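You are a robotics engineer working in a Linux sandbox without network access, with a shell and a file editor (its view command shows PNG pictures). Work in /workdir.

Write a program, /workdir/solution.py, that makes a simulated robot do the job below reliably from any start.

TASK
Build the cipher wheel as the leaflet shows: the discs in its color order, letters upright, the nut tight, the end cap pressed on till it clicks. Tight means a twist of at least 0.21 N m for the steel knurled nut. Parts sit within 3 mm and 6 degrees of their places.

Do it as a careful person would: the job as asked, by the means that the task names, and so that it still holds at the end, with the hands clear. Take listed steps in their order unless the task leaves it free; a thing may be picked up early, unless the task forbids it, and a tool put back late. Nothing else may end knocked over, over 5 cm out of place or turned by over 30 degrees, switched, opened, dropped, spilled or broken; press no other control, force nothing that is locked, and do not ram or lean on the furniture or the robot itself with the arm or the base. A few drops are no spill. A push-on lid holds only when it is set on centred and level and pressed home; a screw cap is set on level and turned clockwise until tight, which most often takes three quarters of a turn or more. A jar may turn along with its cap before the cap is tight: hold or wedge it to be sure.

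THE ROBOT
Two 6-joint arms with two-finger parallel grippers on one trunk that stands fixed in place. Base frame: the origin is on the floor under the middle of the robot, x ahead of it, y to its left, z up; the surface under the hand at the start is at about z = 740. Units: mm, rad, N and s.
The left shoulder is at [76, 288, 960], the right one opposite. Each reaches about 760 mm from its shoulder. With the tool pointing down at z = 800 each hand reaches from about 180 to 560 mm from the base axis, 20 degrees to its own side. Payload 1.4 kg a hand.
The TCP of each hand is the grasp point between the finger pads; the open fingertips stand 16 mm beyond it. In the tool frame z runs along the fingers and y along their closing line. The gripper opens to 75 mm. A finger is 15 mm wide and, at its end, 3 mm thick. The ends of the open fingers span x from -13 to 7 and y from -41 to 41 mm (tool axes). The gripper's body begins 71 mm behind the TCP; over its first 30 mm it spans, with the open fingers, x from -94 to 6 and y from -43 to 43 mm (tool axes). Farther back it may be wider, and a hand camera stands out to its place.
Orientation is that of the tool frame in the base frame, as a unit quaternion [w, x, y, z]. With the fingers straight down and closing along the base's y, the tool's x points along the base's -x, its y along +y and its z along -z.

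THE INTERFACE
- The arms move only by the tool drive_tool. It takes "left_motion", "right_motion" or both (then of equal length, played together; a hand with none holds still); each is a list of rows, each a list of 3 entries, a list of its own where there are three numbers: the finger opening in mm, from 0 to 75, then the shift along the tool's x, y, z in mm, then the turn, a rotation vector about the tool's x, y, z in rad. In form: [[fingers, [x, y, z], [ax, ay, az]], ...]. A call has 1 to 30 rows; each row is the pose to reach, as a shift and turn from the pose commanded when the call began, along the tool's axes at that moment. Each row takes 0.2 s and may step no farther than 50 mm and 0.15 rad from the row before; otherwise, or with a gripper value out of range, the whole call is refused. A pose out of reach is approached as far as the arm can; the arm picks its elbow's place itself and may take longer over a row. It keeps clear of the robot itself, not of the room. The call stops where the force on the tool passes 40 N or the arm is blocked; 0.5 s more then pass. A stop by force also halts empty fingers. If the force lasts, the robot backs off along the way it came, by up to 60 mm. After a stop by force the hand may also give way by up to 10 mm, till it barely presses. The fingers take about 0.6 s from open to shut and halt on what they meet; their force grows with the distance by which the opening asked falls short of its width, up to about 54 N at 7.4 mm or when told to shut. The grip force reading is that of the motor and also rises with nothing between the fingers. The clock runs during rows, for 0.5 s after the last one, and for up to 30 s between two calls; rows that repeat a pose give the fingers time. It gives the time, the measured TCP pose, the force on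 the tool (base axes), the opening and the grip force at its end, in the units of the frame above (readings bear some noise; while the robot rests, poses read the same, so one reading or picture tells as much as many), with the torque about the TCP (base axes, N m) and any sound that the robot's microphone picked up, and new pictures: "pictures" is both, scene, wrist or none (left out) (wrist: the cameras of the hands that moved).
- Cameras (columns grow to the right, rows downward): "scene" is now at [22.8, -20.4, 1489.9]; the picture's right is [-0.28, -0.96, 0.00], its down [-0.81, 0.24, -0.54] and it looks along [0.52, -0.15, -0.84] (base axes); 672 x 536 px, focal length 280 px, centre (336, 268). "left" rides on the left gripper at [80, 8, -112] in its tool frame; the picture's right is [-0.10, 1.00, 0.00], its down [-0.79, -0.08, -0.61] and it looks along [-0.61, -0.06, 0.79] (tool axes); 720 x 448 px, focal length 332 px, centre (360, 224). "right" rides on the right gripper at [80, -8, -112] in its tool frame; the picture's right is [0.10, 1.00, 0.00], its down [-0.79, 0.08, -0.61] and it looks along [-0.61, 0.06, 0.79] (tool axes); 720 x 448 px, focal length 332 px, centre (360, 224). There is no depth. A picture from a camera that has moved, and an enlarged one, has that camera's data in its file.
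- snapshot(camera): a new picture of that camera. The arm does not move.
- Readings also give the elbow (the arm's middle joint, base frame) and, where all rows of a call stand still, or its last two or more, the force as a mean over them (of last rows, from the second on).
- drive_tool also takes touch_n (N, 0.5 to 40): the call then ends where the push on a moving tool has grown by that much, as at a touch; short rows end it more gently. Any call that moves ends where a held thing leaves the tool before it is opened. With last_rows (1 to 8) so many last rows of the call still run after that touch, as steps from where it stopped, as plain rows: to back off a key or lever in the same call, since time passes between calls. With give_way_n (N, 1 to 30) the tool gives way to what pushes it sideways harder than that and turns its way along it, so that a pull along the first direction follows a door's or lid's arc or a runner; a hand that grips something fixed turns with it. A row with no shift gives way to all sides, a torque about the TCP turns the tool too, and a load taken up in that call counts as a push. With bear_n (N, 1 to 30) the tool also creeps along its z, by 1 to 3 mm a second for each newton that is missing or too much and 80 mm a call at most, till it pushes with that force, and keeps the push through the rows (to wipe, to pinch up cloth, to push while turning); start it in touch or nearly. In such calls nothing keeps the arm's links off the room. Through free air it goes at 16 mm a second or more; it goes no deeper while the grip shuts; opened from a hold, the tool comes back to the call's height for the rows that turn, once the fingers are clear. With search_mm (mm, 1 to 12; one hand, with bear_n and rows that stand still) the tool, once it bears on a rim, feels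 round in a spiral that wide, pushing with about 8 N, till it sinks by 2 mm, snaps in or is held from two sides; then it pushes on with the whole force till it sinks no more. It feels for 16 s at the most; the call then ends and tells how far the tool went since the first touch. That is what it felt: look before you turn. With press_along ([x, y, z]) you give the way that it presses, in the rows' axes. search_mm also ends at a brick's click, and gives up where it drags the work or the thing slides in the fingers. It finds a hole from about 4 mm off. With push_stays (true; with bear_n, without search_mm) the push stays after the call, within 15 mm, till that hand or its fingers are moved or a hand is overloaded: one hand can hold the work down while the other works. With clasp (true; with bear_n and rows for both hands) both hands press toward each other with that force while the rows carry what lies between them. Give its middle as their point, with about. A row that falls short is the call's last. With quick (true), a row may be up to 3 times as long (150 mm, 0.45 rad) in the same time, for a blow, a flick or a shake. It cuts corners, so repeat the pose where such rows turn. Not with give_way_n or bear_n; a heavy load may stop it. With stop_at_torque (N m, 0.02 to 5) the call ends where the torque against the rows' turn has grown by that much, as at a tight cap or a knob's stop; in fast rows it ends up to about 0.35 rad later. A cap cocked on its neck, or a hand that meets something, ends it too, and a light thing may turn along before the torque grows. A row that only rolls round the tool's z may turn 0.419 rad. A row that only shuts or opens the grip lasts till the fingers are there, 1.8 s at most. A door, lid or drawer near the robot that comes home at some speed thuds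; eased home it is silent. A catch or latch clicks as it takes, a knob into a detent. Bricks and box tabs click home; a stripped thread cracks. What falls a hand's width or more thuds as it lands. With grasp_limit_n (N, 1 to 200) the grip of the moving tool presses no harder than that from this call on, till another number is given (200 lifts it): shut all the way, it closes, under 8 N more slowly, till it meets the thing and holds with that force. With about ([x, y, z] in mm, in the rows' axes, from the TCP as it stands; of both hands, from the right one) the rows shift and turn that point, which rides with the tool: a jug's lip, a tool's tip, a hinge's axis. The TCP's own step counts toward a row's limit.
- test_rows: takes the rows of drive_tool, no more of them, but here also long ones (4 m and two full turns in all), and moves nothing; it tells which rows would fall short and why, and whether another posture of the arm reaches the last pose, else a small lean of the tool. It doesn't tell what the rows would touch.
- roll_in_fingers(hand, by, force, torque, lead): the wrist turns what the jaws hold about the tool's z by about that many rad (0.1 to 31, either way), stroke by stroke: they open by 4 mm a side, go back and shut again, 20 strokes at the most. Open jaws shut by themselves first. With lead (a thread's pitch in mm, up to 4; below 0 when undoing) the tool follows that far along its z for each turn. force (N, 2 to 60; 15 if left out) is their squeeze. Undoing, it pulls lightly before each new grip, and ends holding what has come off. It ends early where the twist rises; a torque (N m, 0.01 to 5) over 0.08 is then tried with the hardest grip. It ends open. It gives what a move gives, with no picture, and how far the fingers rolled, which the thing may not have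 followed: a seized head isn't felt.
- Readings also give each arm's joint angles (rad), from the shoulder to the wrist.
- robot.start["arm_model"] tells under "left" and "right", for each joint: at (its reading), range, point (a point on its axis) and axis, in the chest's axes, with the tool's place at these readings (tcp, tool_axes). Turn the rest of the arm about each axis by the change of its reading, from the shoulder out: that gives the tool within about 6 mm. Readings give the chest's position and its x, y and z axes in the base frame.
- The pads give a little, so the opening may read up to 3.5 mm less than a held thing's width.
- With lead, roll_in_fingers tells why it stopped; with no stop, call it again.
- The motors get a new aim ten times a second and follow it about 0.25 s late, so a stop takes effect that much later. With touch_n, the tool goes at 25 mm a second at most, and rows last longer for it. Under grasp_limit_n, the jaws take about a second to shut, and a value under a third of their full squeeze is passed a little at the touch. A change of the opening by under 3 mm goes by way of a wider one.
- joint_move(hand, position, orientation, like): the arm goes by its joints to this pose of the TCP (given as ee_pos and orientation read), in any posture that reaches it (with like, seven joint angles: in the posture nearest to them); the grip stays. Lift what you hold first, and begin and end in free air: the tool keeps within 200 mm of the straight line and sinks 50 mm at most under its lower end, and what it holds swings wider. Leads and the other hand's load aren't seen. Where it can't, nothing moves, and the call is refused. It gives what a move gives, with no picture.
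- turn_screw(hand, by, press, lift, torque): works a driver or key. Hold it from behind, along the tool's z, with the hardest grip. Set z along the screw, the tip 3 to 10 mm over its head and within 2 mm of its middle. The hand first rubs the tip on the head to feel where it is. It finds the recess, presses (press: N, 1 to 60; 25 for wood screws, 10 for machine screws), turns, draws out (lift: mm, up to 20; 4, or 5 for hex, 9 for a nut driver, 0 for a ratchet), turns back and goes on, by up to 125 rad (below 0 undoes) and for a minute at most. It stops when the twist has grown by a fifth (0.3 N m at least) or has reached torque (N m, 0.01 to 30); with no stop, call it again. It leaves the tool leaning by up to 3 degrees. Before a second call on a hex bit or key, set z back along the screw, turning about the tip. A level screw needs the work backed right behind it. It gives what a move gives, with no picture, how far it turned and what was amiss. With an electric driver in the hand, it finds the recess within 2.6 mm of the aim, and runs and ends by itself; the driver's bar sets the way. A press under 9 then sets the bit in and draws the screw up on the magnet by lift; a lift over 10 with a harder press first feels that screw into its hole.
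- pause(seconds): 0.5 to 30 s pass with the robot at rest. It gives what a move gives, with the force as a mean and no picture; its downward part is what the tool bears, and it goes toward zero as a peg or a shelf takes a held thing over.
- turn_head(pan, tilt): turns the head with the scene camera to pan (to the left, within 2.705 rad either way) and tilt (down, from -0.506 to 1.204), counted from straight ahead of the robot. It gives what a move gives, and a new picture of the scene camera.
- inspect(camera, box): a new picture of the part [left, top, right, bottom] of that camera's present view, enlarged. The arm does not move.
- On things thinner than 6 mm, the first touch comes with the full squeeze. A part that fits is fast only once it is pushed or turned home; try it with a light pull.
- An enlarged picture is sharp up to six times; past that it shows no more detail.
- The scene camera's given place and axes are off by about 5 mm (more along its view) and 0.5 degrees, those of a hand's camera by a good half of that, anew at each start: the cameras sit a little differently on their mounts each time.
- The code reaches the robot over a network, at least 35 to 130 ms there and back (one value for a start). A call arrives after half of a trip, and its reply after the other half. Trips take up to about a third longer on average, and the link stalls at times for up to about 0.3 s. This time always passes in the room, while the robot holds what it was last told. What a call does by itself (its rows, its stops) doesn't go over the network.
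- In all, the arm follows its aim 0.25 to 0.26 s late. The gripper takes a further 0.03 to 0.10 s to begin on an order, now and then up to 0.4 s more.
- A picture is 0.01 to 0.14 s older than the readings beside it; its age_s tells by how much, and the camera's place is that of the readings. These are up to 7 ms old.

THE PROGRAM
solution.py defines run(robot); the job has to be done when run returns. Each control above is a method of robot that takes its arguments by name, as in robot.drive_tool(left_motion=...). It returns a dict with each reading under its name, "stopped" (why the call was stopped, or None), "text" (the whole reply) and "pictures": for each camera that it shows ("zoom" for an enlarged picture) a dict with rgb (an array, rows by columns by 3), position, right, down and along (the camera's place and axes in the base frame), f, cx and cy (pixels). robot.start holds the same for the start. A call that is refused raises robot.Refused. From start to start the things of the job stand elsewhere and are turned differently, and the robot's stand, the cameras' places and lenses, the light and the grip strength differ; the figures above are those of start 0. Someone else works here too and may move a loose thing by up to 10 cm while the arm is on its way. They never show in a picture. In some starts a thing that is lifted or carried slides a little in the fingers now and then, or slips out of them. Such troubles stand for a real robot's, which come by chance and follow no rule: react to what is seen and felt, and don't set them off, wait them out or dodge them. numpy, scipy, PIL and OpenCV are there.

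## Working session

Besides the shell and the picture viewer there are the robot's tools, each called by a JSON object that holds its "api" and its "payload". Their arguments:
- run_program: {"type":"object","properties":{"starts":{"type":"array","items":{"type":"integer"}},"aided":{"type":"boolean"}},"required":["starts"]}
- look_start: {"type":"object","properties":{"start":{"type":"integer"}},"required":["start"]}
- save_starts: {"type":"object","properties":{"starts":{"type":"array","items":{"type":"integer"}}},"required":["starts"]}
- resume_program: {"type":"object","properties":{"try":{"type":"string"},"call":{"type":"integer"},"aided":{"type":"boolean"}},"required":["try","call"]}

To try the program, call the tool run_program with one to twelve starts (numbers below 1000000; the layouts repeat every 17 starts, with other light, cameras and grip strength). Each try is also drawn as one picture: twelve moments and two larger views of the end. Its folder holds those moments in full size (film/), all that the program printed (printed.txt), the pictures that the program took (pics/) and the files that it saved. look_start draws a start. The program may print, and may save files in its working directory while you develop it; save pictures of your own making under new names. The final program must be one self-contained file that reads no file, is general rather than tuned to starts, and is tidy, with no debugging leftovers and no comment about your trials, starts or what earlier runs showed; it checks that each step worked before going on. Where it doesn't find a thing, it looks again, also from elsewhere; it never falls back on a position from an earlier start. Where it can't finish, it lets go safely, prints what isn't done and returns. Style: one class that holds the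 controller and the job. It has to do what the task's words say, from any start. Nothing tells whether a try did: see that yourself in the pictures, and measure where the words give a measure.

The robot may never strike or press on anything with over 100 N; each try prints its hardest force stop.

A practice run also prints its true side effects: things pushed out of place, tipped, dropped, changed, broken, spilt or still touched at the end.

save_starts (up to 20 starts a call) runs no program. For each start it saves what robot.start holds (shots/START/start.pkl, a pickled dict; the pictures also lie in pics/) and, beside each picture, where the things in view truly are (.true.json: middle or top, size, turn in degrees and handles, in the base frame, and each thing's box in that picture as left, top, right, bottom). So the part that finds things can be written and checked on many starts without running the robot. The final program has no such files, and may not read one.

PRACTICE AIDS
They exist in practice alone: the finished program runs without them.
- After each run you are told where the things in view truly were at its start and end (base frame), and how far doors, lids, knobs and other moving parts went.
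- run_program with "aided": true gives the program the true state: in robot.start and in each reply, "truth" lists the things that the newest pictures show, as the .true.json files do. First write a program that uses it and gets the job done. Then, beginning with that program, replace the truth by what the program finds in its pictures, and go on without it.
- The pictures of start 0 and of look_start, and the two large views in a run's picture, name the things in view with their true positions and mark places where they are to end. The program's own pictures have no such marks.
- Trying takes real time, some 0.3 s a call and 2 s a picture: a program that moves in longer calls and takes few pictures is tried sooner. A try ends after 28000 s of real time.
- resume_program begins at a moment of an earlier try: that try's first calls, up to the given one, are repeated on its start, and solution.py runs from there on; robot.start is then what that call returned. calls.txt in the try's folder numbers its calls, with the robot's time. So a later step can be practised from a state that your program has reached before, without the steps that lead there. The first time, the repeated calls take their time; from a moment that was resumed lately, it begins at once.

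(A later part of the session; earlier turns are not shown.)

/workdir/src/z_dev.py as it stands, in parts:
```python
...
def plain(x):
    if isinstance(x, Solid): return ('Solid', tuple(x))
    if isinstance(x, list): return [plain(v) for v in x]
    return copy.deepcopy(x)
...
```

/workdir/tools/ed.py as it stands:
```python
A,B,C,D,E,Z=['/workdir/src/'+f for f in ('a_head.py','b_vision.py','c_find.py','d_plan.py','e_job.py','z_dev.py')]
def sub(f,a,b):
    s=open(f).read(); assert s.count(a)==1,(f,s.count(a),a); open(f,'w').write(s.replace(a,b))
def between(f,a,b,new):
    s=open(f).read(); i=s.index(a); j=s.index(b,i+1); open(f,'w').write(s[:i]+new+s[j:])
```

```bash
cd /workdir && cat src/c_find.py src/d_plan.py
```

```text
# ---------------------------------------------------------------- finding things

def table_mask(view):
    """Pixels of bare table: wide, smooth regions in the table's main colour, glare and shade included."""
    middle = pixels_at(view.hsv, project(view, grid(np.arange(380, 640, 8), spread(320, 8), [TABLE])))
    hue, saturation = np.median(middle[:, :2], axis=0)
    wood = (abs(wrapped(view.hsv[..., 0] - hue, 360)) < 11) & (view.hsv[..., 1] > 0.5 * saturation)
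    regions, count = ndimage.label(view.contrast < 1.6 + 0.035 * view.lab[..., 0])
    index = np.arange(count + 1)
    good = (np.bincount(regions.ravel()) > 1200) & (ndimage.mean(wood, regions, index) > 0.6) & (index > 0)
    table = ndimage.binary_dilation(good[regions], iterations=3, mask=wood | good[regions])
    return ndimage.binary_closing(table, iterations=2).astype(np.uint8)


def table_outline(view, table):
    """The table's convex outline, as rows (a, b, c) with a x + b y + c <= 0 inside."""
    rim = np.argwhere(table > ndimage.binary_erosion(table))[:, ::-1]
    return ConvexHull(on_level(view, rim, TABLE)[:, :2]).equations


def depth_inside(outline_rows, points):
    return -(points[:, :2] @ outline_rows[:, :2].T + outline_rows[:, 2]).max(1)


def clutter_points(view, table, outline_rows):
    """Points on the highest things that could stand where the picture shows no bare table."""
    xs, ys, heights = np.arange(180, 800, 10), spread(700, 10), np.arange(0, 290, 12)
    ground = grid(xs, ys, [TABLE])
    covered = pixels_at(1 - table, project(view, heights[:, None] * UP, ground))
    levels = (np.cumprod(covered, axis=1).sum(1) * (depth_inside(outline_rows, ground) > 4)).reshape(len(xs), len(ys))
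    filled = levels[..., None] > np.arange(len(heights))
    i, j, k = np.nonzero(filled & ~ndimage.binary_erosion(filled))
    return np.c_[xs[i], ys[j], TABLE + heights[k]].astype(float)


def standing(seen, earlier):
    """The place seen, stood on the map's table; of two like ends, the same one stays in front as earlier."""
    yaw = yaw_of(earlier or seen)
    return frame([*seen.origin[:2], TABLE], yaw + wrapped(yaw_of(seen) - yaw, math.pi))


def sloping(seen):
    """The place of a round thing, spun about its axis so that its x runs down the slope."""
    x, y, _ = seen.axes[:, 2]
    return frame(seen.origin, axes=turned(math.atan2(y, x) * UP) @ turned([0, lean_of(seen), 0]))


def paint_solids(image, view, solids, place, value, margin):
    for solid in solids:
        paint_hull(image, view, to_world(place, np.vstack(outline(solid, solid.low) + outline(solid, solid.high))),
                   value, margin)


def is_angular(solids):
    return len(solids[0].size) == 2


def search_table(view, solids, origins, count=4):
    """Candidates for a thing that stands on the table at one of the origins; a post may also lie there."""
    main = solids[0]
    if main is POST[0]:
        return search_post(view, origins)
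    shade = (colour_match(view.hsv, main.colour) * view.clear).astype(np.float32)
    probe = circle(0, main.high, 0.75 * main.size[-1], np.arange(8) * math.pi / 4)
    origins = origins[pixels_at(shade, project(view, probe, origins)).mean(1) > 0.4]
    yaws, turn = (np.arange(0, 180, 6) * DEGREE, 0.1) if is_angular(solids) else ([0.0], 1e-4)
    places = scan(view, solids, origins, yaws, count, max(main.size[-1], 12), top_only=True, least_colour=0.4)
    return [fit_solids(view, solids, place, [4, 4, 1, 1e-4, 1e-4, turn], place) for place in places]


def search_post(view, origins):
    body = POST[0]
    top_view = Solid(0, body.size[0], ((body.high - body.low) / 2, body.size[0]), "yellow")
    guesses = scan(view, POST, origins, [0.0], 2, 12)
    for box in search_table(view, [top_view], origins):
        axes = box.axes @ turned([0, math.pi / 2, 0])
        guesses.append(frame(to_world(box, top_view.high * UP) - axes @ POST_MIDDLE, axes=axes))
    return [fit_solids(view, POST, guess, [4, 4, 1, 0.01, 0.01, 0.1], guess, pivot=to_world(guess, POST_MIDDLE))
            for guess in guesses]


def locate(view, solids, guess, reach, rise, lean):
    """The best fit of a thing within reach of its guessed place, and within rise of that height."""
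    yaws = spread(8, 4) * DEGREE if is_angular(solids) else [0.0]
    turn = 0.1 if is_angular(solids) or lean_of(guess) > ASLANT else 1e-4
    origins = guess.origin + grid(spread(reach, 2.5), spread(reach, 2.5), spread(rise, 4))
    starts = [guess] + scan(view, solids, origins, yaws, 2 if reach < 10 else 3, 5, guess.axes)
    doubt = [reach, reach, rise, lean, lean, turn]
    fits = [fit_solids(view, solids, guess, doubt, start) for start in starts]
    return max(fits, key=lambda place: place.match / (1 + 3 * abs(wrapped(yaw_of(place) - yaw_of(guess)))))


def locate_foot(view, solids, guess, reach, rise, lean):
    """The best fit of the foot. Its many like edges call for starts at several leans toward the camera."""
    origins = guess.origin + grid(spread(reach, 2.5), spread(reach, 2.5), spread(rise, 4))
    leans, starts = np.outer(spread(2 * lean, 1.4 * DEGREE), unit(view.axes[:, 0] * [1, 1, 0])), [guess]
    for axes in turned(leans) @ guess.axes:
        starts += scan(view, solids, origins, spread(8, 4) * DEGREE, 1 + 2 // len(leans), 5, axes, blur=1.3)
    fits = [fit_solids(view, solids, guess, [reach, reach, rise, lean, lean, 0.1], start) for start in starts]
    return max(fits, key=lambda place: place.edges / (1 + abs(wrapped(yaw_of(place) - yaw_of(guess)))))


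def locate_fallen(view, solids, guess, reach):
    """The best fit of a thing that has been dropped: it may lie on others or lean on them."""
    if solids[0] is POST[0]:
        return locate_fallen_post(view, guess, reach)
    leans = np.vstack([np.zeros(3), circle(0, 0, 0.3, np.arange(6) * math.pi / 3)])
    fits = [locate(view, solids, frame(guess.origin, axes=turned(lean) @ guess.axes), reach, 16, 0.1) for lean in leans]
    return max(fits, key=lambda place: place.match - 0.25 * lean_of(place))


def locate_fallen_post(view, guess, reach):
    middle, leans = to_world(guess, POST_MIDDLE), grid(spread(0.3, 0.074), spread(0.3, 0.074), [0])
    middles = middle + grid(spread(reach, 2), spread(reach, 2), spread(16, 4))
    starts = [guess]
    for axes in guess.axes @ turned(leans[np.linalg.norm(leans, axis=1) < 0.31]):
        lowest = middles[:, 2] - abs(axes[2, 2]) * POST_MIDDLE[2] - TABLE
        starts += scan(view, POST, middles[lowest > -2] - axes @ POST_MIDDLE, [0.0], 1, 5, axes, blur=1.3)
    starts.sort(key=lambda start: -showing(view, POST, start))
    fits = [fit_solids(view, POST, start, [3, 3, 2, 0.04, 0.04, 0.04], start, pivot=to_world(start, POST_MIDDLE))
            for start in [guess] + starts[:8]]
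    return max(fits, key=lambda place: place.match - 0.25 * np.linalg.norm(place.axes[:, 2] - guess.axes[:, 2]))


def showing(view, solids, place):
    """How well the picture shows the edges of the solids at that place."""
    points, tangents, _ = visible_edges(view, solids, place, 2)
    if len(points) < 8:
        return 0.0
    grain = cv2.GaussianBlur(view.grain, (0, 0), 0.8)
    return edge_match(view, grain, to_world(place, points), tangents @ place.axes.T)[0]


def foot_solids(discs=(), posts=(), bridge=False, nut=None, cap=False):
    """The foot with what has been set on it; nut is the height of the nut's underside."""
    solids, top = [PLATE], PLATE_TOP + DISC_HEIGHT * len(discs)
    if discs:
        solids.append(DISC._replace(low=PLATE_TOP, high=top, colour=discs[-1], bands=tuple(discs)))
    for x in posts:
        solids += moved([POST[0], POST[2]], POST_SEAT, x)
    if bridge:
        solids += moved([BRIDGE], BRIDGE_SEAT)
        top = solids[-1].high
    if nut is not None:
        solids += moved([NUT._replace(colour=None)], nut)
        top = solids[-1].high
    for low, high in ((top, THREAD_BOTTOM), (max(top, THREAD_BOTTOM), THREAD_TOP)):
        if low < high:
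            solids.append(Solid(low, high, (4,), None))
    solids.append(Solid(max(top, THREAD_TOP), AXLE_TOP, (2.9,), None, bevel=(0.0, 2.6)))
    return solids + (moved([CAP._replace(colour=None)], CAP_SEAT) if cap else [])


def holder_solids(slots):
    return [HOLDER] + [s for x in slots for s in moved([POST[0], POST[2]], HOLDER.high - TENON, x)]


def hide_hand(view, tool, half_gap, front_only=False):
    """Marks the pixels that the hand covers; with front_only, those in front of what it holds."""
    pieces = [[(6, 0, 16), (6, 2.5, 16), (6, 8, -14), (6, 0, -14)],
              [(6, 0, -14), (6, 8, -14), (6, 24, -47), (6, 24, -66), (6, 0, -66)]]
    if not front_only:
        pieces[0] += [(-8, 0, 16), (-28, 0, -14)]
        pieces[1] += [(-28, 0, -14), (-70, 0, -66)]
    for sign in (-1, 1):
        for piece in pieces:
            paint_hull(view.clear, view, to_world(tool, np.add(piece, [0, half_gap, 0]) * [1, sign, 1]), 0, 2)
    paint_hull(view.clear, view, to_world(tool, grid([-94, 8], [-60, 60], [-62, -100])), 0)


def fit_fingertips(view, tool, half_gap):
    """Where the picture shows the tool to be, judged by the outline of its fingertips."""
    tip = np.array([(6, 5.6, 0), (6, 2.8, 15.5), (6, 0.3, 15.5), (-8, 0.3, 15.5), (-25, 0.3, -10)]) + [0, half_gap, 0]
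    edges = along([tip[i:i + 2] * [1, sign, 1] for i in range(4) for sign in (-1, 1)], 0.8)
    origins = to_world(tool, grid(*[spread(8, 1)] * 3))
    grain = cv2.GaussianBlur(view.grain, (0, 0), 1)
    best = edge_match(view, grain, edges[0] @ tool.axes.T, edges[1] @ tool.axes.T, origins).argmax()
    start = frame(origins[best], axes=tool.axes)
    return fit_edges(view, edges, tool, [3, 3, 3, 0.004, 0.004, 0.004], start, (2, 1.4, 1, 1))


def fit_held(view, tool, solids, guess, doubt):
    """Where the held part is: within doubt of the guess, unless it has plainly slid in the fingers."""
    options = {"pivot": to_world(tool, PAD), "doubt_axes": tool.axes}
    kept = fit_solids(view, solids, guess, doubt * np.array([1, 0.6, 0.7, 0.008, 0.015, 0.015]), guess, **options)
    origins = guess.origin + grid(spread(10, 1.5), [0], spread(12, 1.5)) @ tool.axes.T
    fits = [fit_solids(view, solids, guess, [5, 0.6, 5, 0.01, 0.1, 0.015], start, **options)
            for start in [guess] + scan(view, solids, origins, [0.0], 2, 5, guess.axes, blur=1.5)]
    slid = max(fits, key=lambda place: place.match)
    kept.slid, slid.slid = False, True
    return slid if slid.match > 1.1 * kept.match + 0.08 else kept


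def seek_post_ends(view, tool, guess):
    """The held post moved so that both its ends lie on the picture's; its long sides tell little of that."""
    body, axis, steps = POST[0], guess.axes[:, 2], spread(14, 0.25)
    across = unit(np.cross(tool.axes[:, 1], axis))
    grain = cv2.GaussianBlur(view.grain, (0, 0), 0.8)
    points, tangents, _ = visible_edges(view, POST, guess, 1)
    tangents, offsets, matches = tangents @ guess.axes.T, np.zeros(2), np.zeros(2)
    for k, height in enumerate((body.low, body.high)):
        end = (abs(points[:, 2] - height) < 12) & (abs(tangents @ tool.axes[:, 1]) > 0.5)
        if end.sum() < 6:
            continue
        rim, shifts = to_world(guess, points[end]), steps[:, None] * across
        scores = edge_match(view, grain, rim, tangents[end], shifts)
        for by, weight in ((4, 0.5), (-4, -0.5)) if height == body.low else ():
            colours = pixels_at(view.hsv, project(view, rim + by * axis, shifts))
            scores += weight * colour_match(colours, body.colour).mean(1)
        scores /= 1 + (steps / 12) ** 2
        if scores.max() > 0.15:
            offsets[k], matches[k] = steps[scores.argmax()], scores.max()
    swing = turned(np.cross(axis, across) * (offsets[1] - offsets[0]) / (body.high - body.low))
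    place = frame(guess.origin + offsets[0] * across, axes=swing @ guess.axes)
    place.origin -= body.low * (place.axes[:, 2] - axis)
    place.match, place.slid = matches.mean(), abs(offsets).max() > 6
    return place


def fit_held_post(view, tool, solids, guess, doubt):
    """Where a held post is, near the guess."""
    start, axis = seek_post_ends(view, tool, guess), guess.axes[:, 2]
    across = unit(np.cross(tool.axes[:, 1], axis))
    place = fit_edges(view, visible_edges(view, solids, start, 1.5)[:2], guess, [doubt, 0.6, 1.5, 0.01, 0.03, 0.01],
                      start, (1.4, 1, 1), to_world(tool, PAD), np.c_[across, np.cross(axis, across), axis])
    place.slid = start.slid
    return place


def find_swung_post(view, tool, before):
    """Where a post is that may have swung far about the pads."""
    pad, down = to_world(tool, PAD), -before.axes[:, 2] @ tool.axes
    swings = turned(np.outer(np.arange(-100, 71, 10) * DEGREE - math.atan2(down[0], down[2]), tool.axes[:, 1]))
    places = [seek_post_ends(view, tool, frame(pad + swing @ (before.origin - pad), axes=swing @ before.axes))
              for swing in swings]
    return max(places, key=lambda place: showing(view, POST, place) + 0.5 * place.match)


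# ---------------------------------------------------------------- planning

def axes_of(poses):
    return Rotation.from_euler("ZXY", poses[..., [3, 5, 4]] * [1, 1, -1]).as_matrix() * [-1, 1, -1]


def raised(poses, height):
    return poses + np.r_[0, 0, height, 0, 0, 0]


def shortfall(values, wanted):
    return np.maximum(1 - values / wanted, 0) ** 2


def shoulder_of(arm):
    return np.array([60, 300 * arm.side, 960]) + arm.shift


def radius_of(arm, points):
    return np.linalg.norm((points - shoulder_of(arm))[..., :2], axis=-1)


def bearing_of(arm, point):
    x, y, _ = point - shoulder_of(arm)
    return math.atan2(y, x)


def pose_of(arm, tool):
    yaw, side, tilt = Rotation.from_matrix(tool.axes * [-1, 1, -1]).as_euler("ZXY") * [1, 1, -1]
    bearing = bearing_of(arm, tool.origin)
    return np.r_[tool.origin, bearing + wrapped(yaw - bearing), tilt, side]


def reach_margin(arm, poses):
    """How far the poses are from the joints' limits and from the robot's body; below zero they are out of reach."""
    upper, fore, crank = 264.0, math.hypot(245, 60), math.atan2(60, 245)
    axes = arm.lean.T @ axes_of(poses)
    x, _, z = np.moveaxis(axes, -1, 0)
    wrist = poses[:, :3] - shoulder_of(arm) - 166.3 * z - 44 * x
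    radius, outward = np.hypot(wrist[:, 0], wrist[:, 1]), unit(wrist * [1, 1, 0])
    pitch = np.arctan2(-z[:, 2], (z * outward).sum(1))
    out, up = radius - 20 - 74 * np.cos(pitch), wrist[:, 2] + 74 * np.sin(pitch)
    span = np.hypot(out, up)
    shoulder = np.arctan2(out, up) - np.arccos(np.clip((upper ** 2 + span ** 2 - fore ** 2) / (2 * upper * span), -1, 1))
    elbow = math.pi + crank - np.arccos(np.clip((upper ** 2 + fore ** 2 - span ** 2) / (2 * upper * fore), -1, 1))
    under = -outward * np.sin(pitch)[:, None] - UP * np.cos(pitch)[:, None]
    roll = np.arctan2((np.cross(under, x) * z).sum(1), (under * x).sum(1))
    angles = np.minimum.reduce([1.536 - abs(pitch + math.pi / 2 - shoulder - elbow), 2.059 - abs(roll), 3.054 - elbow])
    hand = poses[:, None, :3] + HAND @ np.swapaxes(axes, 1, 2)
    stand = (hand - arm.shift - [STAND_FRONT, 0, STAND_TOP])[..., [0, 2]].max(2).min(1)
    column = np.maximum(((hand - shoulder_of(arm)) * outward[:, None]).sum(2) - 55, hand[..., 2] - 1030).min(1)
    near = np.minimum(radius_of(arm, poses[:, :3]) - 150, poses[:, 0] - arm.shift[0] - 135)
    return np.minimum.reduce([505 - span, 200 * angles, near, stand, column])


def clearance(poses, obstacles, opening, held=(), grip=None):
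    """For each pose, the least distance from the obstacle points to the hand and to the solids that it holds."""
    load = np.linalg.norm(grip.origin) + math.hypot(*held[0].size) if held else 0
    near = (obstacles > np.r_[poses[:, :2].min(0) - 230, poses[:, 2].min() - max(80, load + 30)]).all(1)
    near &= (obstacles[:, :2] < poses[:, :2].max(0) + 230).all(1)
    axes = np.float32(axes_of(poses))
    local = np.float32(obstacles[near]) @ axes - np.float32(poses[:, None, :3]) @ axes
    x, y, z = local[..., 0], abs(local[..., 1]), local[..., 2]
    close = np.nonzero((abs(x) < 140) & (y < max(95, load)) & (z < max(45, load + 30)))
    x, y, z = x[close], y[close], z[close]
    finger_front = np.minimum(0.67 * z - 18.5, 1.5 * z + 13)
    finger_side = opening / 2 + np.maximum(6.2 - 0.2 * z, 2.5 - 0.46 * z)
    distances = [
        box_distance(np.maximum(0.8 * (finger_front - x), x - 7), np.maximum(opening / 2 - y, y - finger_side),
                     abs(z + 25) - 41),
        box_distance(abs(x + 43) - 51, y - 45, abs(z + 163) - 97),
        box_distance(abs(x - 59) - 53, y - 32, abs(z + 122) - 28)]
    if held:
        local = np.float32(to_local(grip, local[close]))
        distances += [solid_distance(solid, local) for solid in held]
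    room = np.full(len(poses), 99, np.float32)
    np.minimum.at(room, close[0], np.minimum.reduce(distances))
    return room


def holding_poses(point, yaws, tilts, pad=PAD):
    """Tool poses, by tilt and yaw, with the pads on the upright through the point and the fingertips level with it."""
    angles = grid(tilts, yaws)
    poses = np.c_[np.zeros((len(angles), 3)), angles[:, ::-1], np.zeros(len(angles))]
    axes = axes_of(poses)
    poses[:, :3] = point - axes @ pad * [1, 1, 0] - (axes[:, 2] @ FINGERTIPS.T).min(1)[:, None] * UP
    return poses


def gripping_poses(part, place, yaws, tilts, offset):
    """Tool poses, by tilt and yaw, that hold the part at that place, ahead of its middle by the offset."""
    axis = place.axes[:, 2]
    points = to_world(place, np.outer(np.cos(np.subtract(yaws, yaw_of(place))), [offset, 0, 0]) + part.tip * UP)
    points += 6.5 * (1 - axis[2]) * (axis - UP)
    return holding_poses(np.tile(points, (len(tilts), 1)), yaws, tilts)


def holding_costs(arm, poses, rise, opening, obstacles):
    """What speaks against coming down by rise to each pose: the arm's limits, the tilt and things close by."""
    margin = np.minimum(reach_margin(arm, poses), reach_margin(arm, raised(poses, rise)))
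    roll = wrapped(poses[:, 3] - bearing_of(arm, poses[:, :3].mean(0)))
    costs = 3 * shortfall(margin, 25) + (poses[:, 4] / np.where(poses[:, 4] < 0, 0.12, 0.35)) ** 2 + 0.3 * roll ** 2
    possible = margin > 3
    if possible.any():
        room = np.min([clearance(raised(poses[possible], z), obstacles, opening) for z in (0, rise / 2, rise)], axis=0)
        costs[possible] += 10 * shortfall(room, 12) + 20 * shortfall(room, 4)
    return np.where(possible, costs, np.inf)


def viewing_costs(poses, point):
    """What speaks against looking at the point from each pose: the robot's stand may be in the way."""
    margin = past_stand(poses[:, :3] + axes_of(poses) @ CAMERA, point)
    return np.where(margin > 4, 10 * shortfall(margin, 22), np.inf)


def stride(steps):
    """The length of steps between poses, with turns counted as the time that they take."""
    return np.maximum(np.linalg.norm(steps[..., :3], axis=-1), 320 * np.linalg.norm(steps[..., 3:], axis=-1))


def plan_route(arm, start, goal, obstacles, random):
    """Up to two poses on the way from start to goal that keep the way short, within reach and clear of things."""
    held = arm.held.solids if arm.held else ()

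    def cost_of(first, last):
        length = stride(last - first)
        poses = np.linspace(first, last, int(length / 14) + 2)
        room = clearance(poses, obstacles, arm.held.width if held else arm.opening, held, arm.grip)
        trouble = 30 * shortfall(room, 28) + 200 * shortfall(room, 6) + 100 * shortfall(reach_margin(arm, poses), 5)
        return length * (1 + trouble.mean())

    direct = cost_of(start, goal)
    if direct < 1.1 * stride(goal - start) + 10:
        return []
    shares = np.r_[np.repeat([0, 0.3, 0.7, 1], 4), random.random(100)][:, None]
    vias = start + shares * (goal - start)
    vias[:, 2] = max(start[2], goal[2]) + np.r_[np.tile([0, 30, 70, 120], 4), 170 * random.random(100) ** 2 - 40]
    vias[:, 2] = np.maximum(vias[:, 2], min(start[2], goal[2]))
    vias[16:, [0, 1, 3]] += random.normal(size=(100, 3)) * [60, 60, 0.15]
    vias = vias[reach_margin(arm, vias) > 0]
    outward = np.array([cost_of(start, via) for via in vias])
    inward = np.array([cost_of(via, goal) for via in vias])
    routes = [(direct, [])] + [(cost + 10, [via]) for cost, via in zip(outward + inward, vias)]
    for i in np.argsort(outward + stride(goal - vias))[:9]:
        for k in np.argsort(inward + stride(vias - start))[:9]:
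            routes.append((outward[i] + cost_of(vias[i], vias[k]) + inward[k] + 20, [vias[i], vias[k]]))
    return min(routes, key=lambda route: route[0])[1]


def eased(corners, speed):
    """Poses one row apart through the corners, slow at both ends and at sharp bends."""
    poses, steps = [], np.diff(corners, axis=0)
    bends = (unit(steps[:-1, :3]) * unit(steps[1:, :3])).sum(1) < 0.85
    for corner, step, slow_in, slow_out in zip(corners, steps, np.r_[True, bends], np.r_[bends, True]):
        for count in range(1, 100):
            pace = np.ones(count)
            pace[0], pace[-1] = (0.5 if slow_in else 1), (0.4 if slow_out else 1)
            if pace.sum() * speed >= stride(step):
                break
        poses += [corner + share * step for share in np.cumsum(pace) / pace.sum()]
    return np.array(poses)
```

{"api": "run_program", "payload": {"starts": [3000,3001,3002,3003,3004,3005], "aided": true}}

```text
start 3000: the program ran to its end; ended at 136 s after 49 calls; force stops 0; side effects: none; picture: runs/025_start3000/film.png
truly, at the start (base frame, mm): green iron foot middle [567.0, -45.0, 810.0], turned -52.0 degrees; blue cipher disc middle [373.0, -86.0, 746.0], turned 165.0 degrees; yellow cipher disc middle [587.0, 189.0, 746.0], turned 124.0 degrees; red cipher disc middle [410.0, -182.0, 746.0], turned 79.0 degrees; white cipher disc middle [412.0, -260.0, 746.0], turned -95.0 degrees; purple cipher disc middle [612.0, 75.0, 746.0], turned 151.0 degrees; orange cipher disc middle [493.0, -217.0, 746.0], turned 103.0 degrees; teal cipher disc middle [424.0, 87.0, 746.0], turned -13.0 degrees; brass post middle [606.0, -164.0, 799.0], turned 71.0 degrees; brass post middle [590.0, -209.0, 799.0], turned 71.0 degrees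; maple bridge middle [453.0, -83.0, 745.0], turned -101.0 degrees; steel knurled nut middle [518.0, 60.0, 747.0], turned -94.0 degrees; white end cap middle [441.0, 145.0, 750.0], turned -76.0 degrees; red stamp handle middle [410.0, 420.0, 768.0], turned -90.0 degrees; letter block middle [425.0, 550.0, 756.0], turned -90.0 degrees; letter frame middle [474.0, 420.0, 765.0], turned -90.0 degrees
truly, at the end (base frame, mm): green iron foot middle [456.0, -20.0, 810.0], turned -51.0 degrees; blue cipher disc middle [373.0, -86.0, 746.0], turned 165.0 degrees; yellow cipher disc middle [587.0, 189.0, 746.0], turned 124.0 degrees; red cipher disc middle [405.0, -183.0, 746.0], turned 80.0 degrees; white cipher disc middle [412.0, -260.0, 746.0], turned -95.0 degrees; purple cipher disc middle [612.0, 75.0, 746.0], turned 151.0 degrees; orange cipher disc middle [490.0, -229.0, 746.0], turned 102.0 degrees; teal cipher disc middle [424.0, 87.0, 746.0], turned -13.0 degrees; brass post middle [605.0, -164.0, 799.0], turned 70.0 degrees; brass post middle [482.0, -194.0, 747.0], turned -105.0 degrees; maple bridge middle [491.0, -143.0, 745.0], turned -160.0 degrees; steel knurled nut middle [518.0, 60.0, 747.0], turned -94.0 degrees; white end cap middle [441.0, 145.0, 750.0], turned -76.0 degrees; post holder middle [597.0, -187.0, 748.0], turned -110.0 degrees; hole punch lever middle [702.0, -350.0, 795.0], turned to -0.0 degrees (shut 0.0, open 27.0); red stamp handle middle [410.0, 420.0, 768.0], turned -90.0 degrees
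truly, parts that move: hole punch lever turns from 0 (shut) to 27 (open) degrees: -0 at the start, -0 to -0 on the way, -0 at the end; crayon case lid turns from 0 (shut) to 115 (open) degrees: -0 at the start, -0 to -0 on the way, -0 at the end
Trying to put on the first post: the first post has slipped out of the fingers.
   ~~~~~~~^^^^^^^^^^^^^^^^^^^
  File "solution.py", line 1795, in outer
    dump('views.pkl', (DEV.n, name, pack(view), [plain(v) for v in a if not isinstance(v, np.ndarray) or v.size < 50], plain(r), DEV.truth))
    ~~~~^^^^^^^^^^^^^^^^^^^^^^^^^^^^^^^^^^^^^^^^^^^^^^^^^^^^^^^^^^^^^^^^^^^^^^^^^^^^^^^^^^^^^^^^^^^^^^^^^^^^^^^^^^^^^^^^^^^^^^^^^^^^^^^^^^^^
  File "solution.py", line 1763, in dump
    with open(name, 'ab') as f: pickle.dump(obj, f)
                                ~~~~~~~~~~~^^^^^^^^
_pickle.PicklingError: Can't pickle <class '<run_path>.Solid'>: import of module '<run_path>' failed

start 3001: the program ran to its end; ended at 131 s after 42 calls; force stops 0; side effects: none; picture: runs/025_start3001/film.png
truly, at the start (base frame, mm): green iron foot middle [477.0, 2.0, 810.0], turned 7.0 degrees; blue cipher disc middle [272.0, -180.0, 746.0], turned -93.0 degrees; yellow cipher disc middle [518.0, 212.0, 746.0], turned 65.0 degrees; red cipher disc middle [301.0, 163.0, 746.0], turned -120.0 degrees; white cipher disc middle [344.0, -171.0, 746.0], turned -86.0 degrees; purple cipher disc middle [519.0, 104.0, 746.0], turned -124.0 degrees; orange cipher disc middle [337.0, -84.0, 746.0], turned -169.0 degrees; teal cipher disc middle [374.0, 249.0, 746.0], turned 89.0 degrees; brass post middle [427.0, -119.0, 799.0], turned 80.0 degrees; brass post middle [419.0, -166.0, 799.0], turned 80.0 degrees; maple bridge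 middle [434.0, 147.0, 745.0], turned -98.0 degrees; steel knurled nut middle [264.0, 266.0, 747.0], turned 167.0 degrees; white end cap middle [493.0, 325.0, 750.0], turned 76.0 degrees; post holder middle [423.0, -143.0, 748.0], turned -100.0 degrees; brass thumb nut middle [375.0, 344.0, 747.0], turned 90.0 degrees; brass thumb nut middle [355.0, 398.0, 747.0], turned 90.0 degrees
truly, at the end (base frame, mm): green iron foot middle [412.0, -6.0, 810.0], turned 8.0 degrees; blue cipher disc middle [272.0, -180.0, 746.0], turned -93.0 degrees; yellow cipher disc middle [518.0, 212.0, 746.0], turned 65.0 degrees; red cipher disc middle [301.0, 163.0, 746.0], turned -120.0 degrees; white cipher disc middle [344.0, -171.0, 746.0], turned -86.0 degrees; purple cipher disc middle [519.0, 104.0, 746.0], turned -124.0 degrees; orange cipher disc middle [337.0, -84.0, 746.0], turned -169.0 degrees; teal cipher disc middle [374.0, 249.0, 746.0], turned 89.0 degrees; brass post middle [427.0, -119.0, 799.0], turned 80.0 degrees; brass post middle [505.0, -88.0, 747.0], turned 148.0 degrees; maple bridge middle [434.0, 147.0, 745.0], turned -98.0 degrees; steel knurled nut middle [264.0, 266.0, 747.0], turned 167.0 degrees; white end cap middle [493.0, 325.0, 750.0], turned 76.0 degrees; post holder middle [423.0, -143.0, 748.0], turned -100.0 degrees; hole punch lever middle [602.0, -250.0, 795.0], turned to -0.0 degrees (shut 0.0, open 27.0); hole punch middle [613.0, -249.0, 762.0], turned 96.0 degrees
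truly, parts that move: crayon case lid turns from 0 (shut) to 115 (open) degrees: -0 at the start, -0 to -0 on the way, -0 at the end; hole punch lever turns from 0 (shut) to 27 (open) degrees: -0 at the start, -0 to -0 on the way, -0 at the end
Trying to put on the first post: the first post has slipped out of the fingers.
   ~~~~~~~^^^^^^^^^^^^^^^^^^^
  File "solution.py", line 1795, in outer
    dump('views.pkl', (DEV.n, name, pack(view), [plain(v) for v in a if not isinstance(v, np.ndarray) or v.size < 50], plain(r), DEV.truth))
    ~~~~^^^^^^^^^^^^^^^^^^^^^^^^^^^^^^^^^^^^^^^^^^^^^^^^^^^^^^^^^^^^^^^^^^^^^^^^^^^^^^^^^^^^^^^^^^^^^^^^^^^^^^^^^^^^^^^^^^^^^^^^^^^^^^^^^^^^
  File "solution.py", line 1763, in dump
    with open(name, 'ab') as f: pickle.dump(obj, f)
                                ~~~~~~~~~~~^^^^^^^^
_pickle.PicklingError: Can't pickle <class '<run_path>.Solid'>: import of module '<run_path>' failed

start 3002: the program ran to its end; ended at 149 s after 50 calls; force stops 0; side effects: none; picture: runs/025_start3002/film.png
truly, at the start (base frame, mm): green iron foot middle [485.0, -5.0, 810.0], turned -90.0 degrees; blue cipher disc middle [359.0, 86.0, 746.0], turned 117.0 degrees; yellow cipher disc middle [545.0, 228.0, 746.0], turned -164.0 degrees; red cipher disc middle [440.0, 115.0, 746.0], turned -176.0 degrees; white cipher disc middle [441.0, -136.0, 746.0], turned -129.0 degrees; purple cipher disc middle [548.0, 133.0, 746.0], turned -15.0 degrees; orange cipher disc middle [366.0, -170.0, 746.0], turned -14.0 degrees; teal cipher disc middle [370.0, 179.0, 746.0], turned 171.0 degrees; brass post middle [515.0, -133.0, 799.0], turned 84.0 degrees; brass post middle [510.0, -181.0, 799.0], turned 84.0 degrees; maple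 bridge middle [363.0, -25.0, 745.0], turned -132.0 degrees; steel knurled nut middle [557.0, 56.0, 747.0], turned -90.0 degrees; white end cap middle [365.0, 251.0, 750.0], turned -178.0 degrees; post holder middle [513.0, -157.0, 748.0], turned -96.0 degrees; brass thumb nut middle [425.0, 294.0, 747.0], turned 90.0 degrees; brass thumb nut middle [405.0, 348.0, 747.0], turned 90.0 degrees
truly, at the end (base frame, mm): green iron foot middle [395.0, -18.0, 810.0], turned -92.0 degrees; blue cipher disc middle [359.0, 86.0, 746.0], turned 117.0 degrees; yellow cipher disc middle [545.0, 228.0, 746.0], turned -164.0 degrees; red cipher disc middle [440.0, 115.0, 746.0], turned -176.0 degrees; white cipher disc middle [439.0, -136.0, 746.0], turned -129.0 degrees; purple cipher disc middle [548.0, 133.0, 746.0], turned -15.0 degrees; orange cipher disc middle [366.0, -170.0, 746.0], turned -14.0 degrees; teal cipher disc middle [370.0, 179.0, 746.0], turned 171.0 degrees; brass post middle [477.0, -83.0, 747.0], turned 167.0 degrees; brass post middle [576.0, -277.0, 747.0], turned -152.0 degrees; maple bridge middle [457.0, 213.0, 745.0], turned -13.0 degrees; steel knurled nut middle [557.0, 56.0, 747.0], turned -90.0 degrees; white end cap middle [365.0, 251.0, 750.0], turned -178.0 degrees; post holder middle [515.0, -174.0, 748.0], turned -58.0 degrees; hole punch lever middle [652.0, -300.0, 795.0], turned to -0.0 degrees (shut 0.0, open 27.0); hole punch middle [663.0, -299.0, 762.0], turned 96.0 degrees
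truly, parts that move: hole punch lever turns from 0 (shut) to 27 (open) degrees: -0 at the start, -0 to -0 on the way, -0 at the end
Trying to put on the first post: the first post has slipped out of the fingers.
   ~~~~~~~^^^^^^^^^^^^^^^^^^^
  File "solution.py", line 1795, in outer
    dump('views.pkl', (DEV.n, name, pack(view), [plain(v) for v in a if not isinstance(v, np.ndarray) or v.size < 50], plain(r), DEV.truth))
    ~~~~^^^^^^^^^^^^^^^^^^^^^^^^^^^^^^^^^^^^^^^^^^^^^^^^^^^^^^^^^^^^^^^^^^^^^^^^^^^^^^^^^^^^^^^^^^^^^^^^^^^^^^^^^^^^^^^^^^^^^^^^^^^^^^^^^^^^
  File "solution.py", line 1763, in dump
    with open(name, 'ab') as f: pickle.dump(obj, f)
                                ~~~~~~~~~~~^^^^^^^^
_pickle.PicklingError: Can't pickle <class '<run_path>.Solid'>: import of module '<run_path>' failed

start 3003: the program ran to its end; ended at 103 s after 31 calls; force stops 0; side effects: none; picture: runs/025_start3003/film.png
truly, at the start (base frame, mm): green iron foot middle [391.0, -45.0, 810.0], turned -93.0 degrees; blue cipher disc middle [275.0, -270.0, 746.0], turned -146.0 degrees; yellow cipher disc middle [246.0, 156.0, 746.0], turned 6.0 degrees; red cipher disc middle [343.0, 103.0, 746.0], turned 110.0 degrees; white cipher disc middle [345.0, -164.0, 746.0], turned 97.0 degrees; purple cipher disc middle [365.0, 178.0, 746.0], turned -87.0 degrees; orange cipher disc middle [256.0, -170.0, 746.0], turned -168.0 degrees; teal cipher disc middle [455.0, 134.0, 746.0], turned 59.0 degrees; brass post middle [408.0, -199.0, 799.0], turned 88.0 degrees; brass post middle [407.0, -247.0, 799.0], turned 88.0 degrees; maple bridge middle [285.0, 0.0, 745.0], turned -87.0 degrees; steel knurled nut middle [228.0, 31.0, 747.0], turned 42.0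 degrees; white end cap middle [422.0, -138.0, 750.0], turned -82.0 degrees; post holder middle [408.0, -223.0, 748.0], turned -92.0 degrees; brass thumb nut middle [325.0, 244.0, 747.0], turned 90.0 degrees; hole punch lever middle [552.0, -350.0, 795.0], turned to -0.0 degrees (shut 0.0, open 27.0)
truly, at the end (base frame, mm): green iron foot middle [391.0, -45.0, 810.0], turned -93.0 degrees; blue cipher disc middle [275.0, -270.0, 746.0], turned -146.0 degrees; yellow cipher disc middle [246.0, 156.0, 746.0], turned 6.0 degrees; red cipher disc middle [343.0, 103.0, 746.0], turned 110.0 degrees; white cipher disc middle [345.0, -164.0, 746.0], turned 97.0 degrees; purple cipher disc middle [365.0, 178.0, 746.0], turned -87.0 degrees; orange cipher disc middle [256.0, -170.0, 746.0], turned -168.0 degrees; teal cipher disc middle [455.0, 134.0, 746.0], turned 59.0 degrees; brass post middle [408.0, -199.0, 799.0], turned 87.0 degrees; brass post middle [465.0, -260.0, 753.0], turned 74.0 degrees; maple bridge middle [285.0, 0.0, 745.0], turned -87.0 degrees; steel knurled nut middle [228.0, 31.0, 747.0], turned 42.0 degrees; white end cap middle [422.0, -138.0, 750.0], turned -82.0 degrees; post holder middle [407.0, -223.0, 748.0], turned -93.0 degrees; red stamp handle middle [260.0, 420.0, 768.0], turned -90.0 degrees; letter block middle [275.0, 550.0, 756.0], turned -90.0 degrees
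truly, parts that move: hole punch lever turns from 0 (shut) to 27 (open) degrees: -0 at the start, -0 to -0 on the way, -0 at the end
Trying to put on the first post: the first post has slipped out of the fingers.
   ~~~~~~~^^^^^^^^^^^^^^^^^^^
  File "solution.py", line 1795, in outer
    dump('views.pkl', (DEV.n, name, pack(view), [plain(v) for v in a if not isinstance(v, np.ndarray) or v.size < 50], plain(r), DEV.truth))
    ~~~~^^^^^^^^^^^^^^^^^^^^^^^^^^^^^^^^^^^^^^^^^^^^^^^^^^^^^^^^^^^^^^^^^^^^^^^^^^^^^^^^^^^^^^^^^^^^^^^^^^^^^^^^^^^^^^^^^^^^^^^^^^^^^^^^^^^^
  File "solution.py", line 1763, in dump
    with open(name, 'ab') as f: pickle.dump(obj, f)
                                ~~~~~~~~~~~^^^^^^^^
_pickle.PicklingError: Can't pickle <class '<run_path>.Solid'>: import of module '<run_path>' failed

start 3004: the program ran to its end; ended at 148 s after 46 calls; force stops 1, the hardest at 40 N; side effects: none; picture: runs/025_start3004/film.png
truly, at the start (base frame, mm): green iron foot middle [414.0, 14.0, 810.0], turned -16.0 degrees; blue cipher disc middle [257.0, -117.0, 746.0], turned 67.0 degrees; yellow cipher disc middle [377.0, 323.0, 746.0], turned -19.0 degrees; red cipher disc middle [215.0, 298.0, 746.0], turned -163.0 degrees; white cipher disc middle [188.0, 73.0, 746.0], turned 162.0 degrees; purple cipher disc middle [408.0, 128.0, 746.0], turned -118.0 degrees; orange cipher disc middle [284.0, 131.0, 746.0], turned 18.0 degrees; teal cipher disc middle [288.0, 236.0, 746.0], turned 99.0 degrees; brass post middle [398.0, -118.0, 799.0], turned 80.0 degrees; brass post middle [390.0, -165.0, 799.0], turned 80.0 degrees; maple bridge middle [294.0, 2.0, 745.0], turned 102.0 degrees; steel knurled nut middle [217.0, 137.0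, 747.0], turned 92.0 degrees; white end cap middle [224.0, 232.0, 750.0], turned -16.0 degrees; brass thumb nut middle [275.0, 344.0, 747.0], turned 90.0 degrees; letter block middle [330.0, 390.0, 756.0], turned -87.0 degrees; post holder middle [394.0, -141.0, 748.0], turned -100.0 degrees
truly, at the end (base frame, mm): green iron foot middle [414.0, 14.0, 810.0], turned -16.0 degrees; blue cipher disc middle [257.0, -117.0, 746.0], turned 67.0 degrees; yellow cipher disc middle [377.0, 323.0, 746.0], turned -19.0 degrees; red cipher disc middle [215.0, 298.0, 746.0], turned -163.0 degrees; white cipher disc middle [188.0, 73.0, 746.0], turned 162.0 degrees; purple cipher disc middle [408.0, 128.0, 746.0], turned -118.0 degrees; orange cipher disc middle [284.0, 131.0, 746.0], turned 18.0 degrees; teal cipher disc middle [288.0, 236.0, 746.0], turned 99.0 degrees; brass post middle [398.0, -118.0, 799.0], turned 80.0 degrees; brass post middle [408.0, -64.0, 747.0], turned 81.0 degrees; maple bridge middle [294.0, 2.0, 745.0], turned 102.0 degrees; steel knurled nut middle [217.0, 137.0, 747.0], turned 92.0 degrees; white end cap middle [224.0, 232.0, 750.0], turned -16.0 degrees; post holder middle [394.0, -141.0, 748.0], turned -100.0 degrees; red stamp handle middle [210.0, 520.0, 768.0], turned -90.0 degrees; brass thumb nut middle [255.0, 398.0, 747.0], turned 90.0 degrees
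truly, parts that move: crayon case lid turns from 0 (shut) to 115 (open) degrees: -0 at the start, -0 to -0 on the way, -0 at the end; hole punch lever turns from 0 (shut) to 27 (open) degrees: -0 at the start, -0 to -0 on the way, -0 at the end
Trying to put on the first post: the right arm was stopped on its way (stopped in row 15 (right hand): the force on the tool passed its limit at 40 N (the readings are from after the stop); the commanded pose is now the measured one).
Trying to put on the first post: the fingers do not get down beside the first post.
Trying to put on the first post: the first post has slipped out of the fingers.
   ~~~~~~~^^^^^^^^^^^^^^^^^^^
  File "solution.py", line 1795, in outer
    dump('views.pkl', (DEV.n, name, pack(view), [plain(v) for v in a if not isinstance(v, np.ndarray) or v.size < 50], plain(r), DEV.truth))
    ~~~~^^^^^^^^^^^^^^^^^^^^^^^^^^^^^^^^^^^^^^^^^^^^^^^^^^^^^^^^^^^^^^^^^^^^^^^^^^^^^^^^^^^^^^^^^^^^^^^^^^^^^^^^^^^^^^^^^^^^^^^^^^^^^^^^^^^^
  File "solution.py", line 1763, in dump
    with open(name, 'ab') as f: pickle.dump(obj, f)
                                ~~~~~~~~~~~^^^^^^^^
_pickle.PicklingError: Can't pickle <class '<run_path>.Solid'>: import of module '<run_path>' failed

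start 3005: the program ran to its end; ended at 627 s after 211 calls; force stops 0; side effects: none; picture: runs/025_start3005/film.png
truly, at the start (base frame, mm): green iron foot middle [567.0, 57.0, 810.0], turned 1.0 degrees; blue cipher disc middle [423.0, 12.0, 746.0], turned -15.0 degrees; yellow cipher disc middle [433.0, 87.0, 746.0], turned -10.0 degrees; red cipher disc middle [428.0, 191.0, 746.0], turned -159.0 degrees; white cipher disc middle [460.0, -72.0, 746.0], turned -157.0 degrees; purple cipher disc middle [555.0, 191.0, 746.0], turned -111.0 degrees; orange cipher disc middle [366.0, -67.0, 746.0], turned -32.0 degrees; teal cipher disc middle [399.0, 279.0, 746.0], turned -8.0 degrees; brass post middle [553.0, -29.0, 799.0], turned 72.0 degrees; brass post middle [538.0, -75.0, 799.0], turned 72.0 degrees; maple bridge middle [337.0, 39.0, 745.0], turned 108.0 degrees; steel knurled nut middle [348.0, 144.0, 747.0], turned -34.0 degrees; white end cap middle [307.0, -145.0, 750.0], turned -66.0 degrees; brass thumb nut middle [425.0, 344.0, 747.0], turned 90.0 degrees; cipher leaflet middle [426.0, -402.0, 873.0], turned -97.0 degrees; brass thumb nut middle [405.0, 398.0, 747.0], turned 90.0 degrees
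truly, at the end (base frame, mm): green iron foot middle [343.0, 131.0, 810.0], turned 0.0 degrees; blue cipher disc middle [423.0, 12.0, 746.0], turned -15.0 degrees; yellow cipher disc middle [433.0, 87.0, 746.0], turned -10.0 degrees; red cipher disc middle [428.0, 191.0, 746.0], turned -159.0 degrees; white cipher disc middle [460.0, -72.0, 746.0], turned -157.0 degrees; purple cipher disc middle [555.0, 191.0, 746.0], turned -111.0 degrees; orange cipher disc middle [360.0, -86.0, 746.0], turned -4.0 degrees; teal cipher disc middle [399.0, 279.0, 746.0], turned -8.0 degrees; brass post middle [390.0, -42.0, 747.0], turned 110.0 degrees; brass post middle [383.0, 131.0, 800.0], turned 143.0 degrees; maple bridge middle [360.0, 352.0, 745.0], turned -169.0 degrees; steel knurled nut middle [348.0, 227.0, 747.0], turned -96.0 degrees; white end cap middle [307.0, -145.0, 750.0], turned -66.0 degrees; cipher leaflet middle [426.0, -402.0, 873.0], turned -97.0 degrees; red stamp handle middle [360.0, 520.0, 768.0], turned -90.0 degrees; brass thumb nut middle [405.0, 398.0, 747.0], turned 90.0 degrees
truly, parts that move: crayon case lid turns from 0 (shut) to 115 (open) degrees: -0 at the start, -0 to -0 on the way, -0 at the end; hole punch lever turns from 0 (shut) to 27 (open) degrees: -0 at the start, -0 to -0 on the way, -0 at the end
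Trying to set the foot within reach: the nut has slipped out of the fingers.
Trying to put on the second post: the second post has slipped out of the fingers.
Trying to put on the bridge: the foot is not where it was seen.
Trying to put on the bridge: the foot is not where it was seen.
Trying to put on the bridge: the foot is not to be seen.
Trying to put on the bridge: the foot is not to be seen.
Trying to put on the bridge: the foot is not to be seen.
Trying to put on the bridge: the foot is not to be seen.
Trying to put on the bridge: the foot is not to be seen.
Not done: put on the bridge; put on the nut; tighten the nut; press on the end cap.
```

```bash
cd /workdir && python3 - <<'E'
exec(open('tools/ed.py').read())
sub(Z,"    if isinstance(x, list): return [plain(v) for v in x]","    if isinstance(x, (list, tuple)): return [plain(v) for v in x]")
E
cat tools/sec.sh; grep -n -E '==|!!|EXP|OVER' runs/025_start3005/log.txt | cut -c1-170 | head -70
```

```text
#!/bin/bash
# sec.sh run from-pattern to-pattern
awk -v a="$2" -v b="$3" '$0~a{on=1} on&&$0~b{exit} on' /workdir/runs/$1/log.txt | grep -v search_table | sed -e 's/  */ /g' | cut -c1-${4:-170}
1:  0   0.0 == survey
16:  7  12.2 == get_ready
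30: 10  37.6 == survey
49: 15  50.0 == relay bridge
69: 25  79.1 == relay nut
82: 30  89.0 EXP drop nut 2 9
84: 31  91.7 !! put_down the nut has slipped out of the fingers
85: 31  91.7 == back_off
88: 33  93.8 == survey
101: 38 100.5 == get_ready
109: 38 100.5 == relay nut
151: 56 147.5 == add first post
173: 64 172.9     OVER est [ 1.1 -4.6 30.9] true [ 1. -4. 31.] tilt 1 ERR [-0.  -0.1 -0.1]
178: 65 175.7     OVER est [ 1.4  0.5 22.4] true [ 1.  1. 23.] tilt 1 ERR [ 0.2 -0.2 -0.6]
182: 66 177.2     OVER est [-0.3  0.5 22.7] true [ 0.  1. 23.] tilt 1 ERR [-0.3 -0.2 -0.3]
191: 69 181.8 == add second post
208: 74 193.8 EXP drop second post 6 19
210: 75 199.6 !! peek the second post has slipped out of the fingers
211: 75 199.6 == back_off
214: 77 201.8 == survey
231: 82 208.8 == add second post
243: 84 224.3 == add bridge
266: 90 239.3 !! sight the foot is not where it was seen
267: 90 239.3 == back_off
269: 91 243.8 == survey
279: 95 247.4 == add bridge
291: 96 254.1 !! sight the foot is not where it was seen
292: 96 254.1 == back_off
294: 97 258.6 == survey
304:101 262.2 == add bridge
340:115 326.2 !! require the foot is not to be seen
341:115 326.2 == back_off
343:116 327.6 == survey
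353:120 331.2 == add bridge
391:136 393.2 !! require the foot is not to be seen
392:136 393.2 == back_off
394:137 394.8 == survey
404:141 398.1 == add bridge
441:156 457.9 !! require the foot is not to be seen
442:156 457.9 == back_off
444:157 459.5 == survey
454:161 463.8 == add bridge
494:179 536.0 !! require the foot is not to be seen
495:179 536.0 == back_off
497:180 537.5 == survey
507:184 542.5 == add bridge
546:201 605.6 !! require the foot is not to be seen
547:201 605.6 == back_off
549:202 607.1 == survey
```

```bash
cd /workdir && awk '/== add first/{f=1} f' runs/025_start3004/log.txt | cut -c1-210 | head -60
```

```text
 15  51.9 == add first post
 15  51.9  - require foot
 15  51.9  - has_landed_well first post
 15  51.9  - fetch first post
 15  51.9  - require post holder
 15  51.9     plan right cost 29.5 tilt 30 take yaw -80
 16  62.9      drive r 18  [ 362.2 -212.9  993.7] gap 29.8 F [-1.5, 1.2, 0.1] M [0.03, 0.03, 0.0] stopped in row 15 (right hand): the force on the tool passed its limit at 40 N (the readings are from after the 
 16  62.9 !! fetch the right arm was stopped on its way (stopped in row 15 (right hand): the force on the tool passed its limit at 40 N (the readings are from after the stop); the commanded pose is now the meas
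 16  62.9 == back_off
 17  63.7      drive r 1  [ 362.  -213.9  994. ] gap 37.8 F [-1.6, 0.0, 0.0] M [-0.03, 0.0, 0.0]  
 18  64.9      drive r 3  [ 365.9 -210.9 1018.9] gap 37.9 F [-1.5, -0.2, -0.2] M [-0.03, 0.01, -0.01]  
 18  64.9 == survey
 19  69.6      drive r 17  [ 155.4 -439.3  949. ] gap 37.9 F [-0.3, -1.2, 1.1] M [0.02, -0.01, 0.0]  
 22  70.7     search_table green 0.60@413,4 0.07@448,-2 0.3s
 22  70.7     search_table green 0.59@413,5 0.14@526,-262 0.6s
 22  70.7     search_table grey 0.13@368,473 0.09@341,458 0.4s
 22  70.7     search_table grey 0.59@391,-150 0.14@588,-271 1.4s
 22  70.7     search_table maple 0.71@292,-7 0.32@284,32 0.2s
 22  70.7     search_table maple 0.79@293,-6 0.39@290,6 0.7s
 22  70.7     search_table steel 0.74@216,128 0.37@336,386 0.1s
 22  70.7     search_table steel 0.40@564,-356 0.25@370,-320 0.2s
 22  70.7     search_table white 0.75@223,222 0.39@337,389 0.1s
 22  70.7     search_table white 0.31@569,-392 0.29@567,-449 0.1s
 22  70.7 == add first post
 22  70.7  - require foot
 22  70.7  - has_landed_well first post
 22  70.7  - fetch first post
 22  70.7  - require post holder
 22  70.7     plan right cost 30.6 tilt 30 take yaw -80
 23  80.9      drive r 18  [ 388.2 -169.8  899.1] gap 29.6 F [-1.9, 0.5, 10.4] M [-0.52, -0.24, -0.06]  
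 23  80.9     locate grey m 0.23 q 0.77 d [ 3.   1.1 -3.3] yaw -0.0 lean [-0.4 -0.3] 0.3s
 23  80.9     search_table grey 0.04@353,-256 0.01@360,-273 0.3s
 23  80.9     locate grey m 0.04 q 0.12 d [ 0.5 -2.8  5.9] yaw 0.1 lean [-0.1 -0. ] 0.2s
 23  80.9     locate grey m 0.02 q 0.04 d [ 0.2 -2.4  9.1] yaw 2.2 lean [-0.  0.] 0.2s
 23  80.9  - grasp right first post
 24  83.0      drive r 2  [ 388.7 -176.3  890.3] gap 29.7 F [-3.0, 7.9, 30.3] M [-1.93, -0.67, -0.1]  
 25  84.1      drive r 10 {'touch_n': 4} [ 389.1 -186.7  897.5] gap 29.9 F [-1.3, 1.2, 8.2] M [-0.5, -0.2, -0.02] TOUCH row 3  
 25  84.1     locate grey m 0.17 q 0.71 d [-0.1 -0.7  0.5] yaw 0.0 lean [-0.3 -0. ] 0.3s
 26  85.7      drive r 11 {'touch_n': 8} [ 390.2 -191.5  898.5] gap 29.9 F [1.1, 2.0, 1.7] M [-0.15, -0.06, -0.01] TOUCH row 3  
 26  85.7     locate grey m 0.17 q 0.73 d [-0.5 -1.8  2.4] yaw -0.2 lean [-0.1 -0.1] 0.2s
 26  85.7 !! grasp the fingers do not get down beside the first post
 26  85.7 == back_off
 27  86.9      drive r 1  [ 390.8 -188.8  897.8] gap 37.7 F [1.5, 1.1, 2.4] M [-0.16, 0.1, 0.01]  
 28  88.2      drive r 3  [ 391.  -188.7  921.1] gap 37.9 F [-0.7, -1.4, -0.4] M [0.0, -0.02, 0.01]  
 28  88.2 == survey
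 29  93.1      drive r 17  [ 154.9 -439.3  951.4] gap 37.9 F [-0.7, 0.1, 0.9] M [0.0, 0.01, 0.03]  
 32  94.2     search_table green 0.60@413,4 0.07@420,51 0.5s
 32  94.2     search_table green 0.58@413,5 0.17@540,-282 1.0s
 32  94.2     search_table grey 0.12@368,473 0.09@341,458 0.7s
 32  94.2     search_table grey 0.58@391,-150 0.11@602,12 1.7s
 32  94.2     search_table maple 0.71@292,-7 0.32@284,32 0.3s
 32  94.2     search_table maple 0.79@293,-6 0.38@290,6 0.9s
 32  94.2     search_table steel 0.74@216,128 0.37@336,385 0.2s
 32  94.2     search_table steel 0.29@489,-429 0.25@603,43 0.2s
 32  94.2     search_table white 0.75@223,222 0.38@337,389 0.2s
 32  94.2     search_table white 0.56@493,-427 0.40@195,50 0.2s
 32  94.2 == add first post
 32  94.2  - require foot
 32  94.2  - has_landed_well first post
 32  94.2  - fetch first post
```

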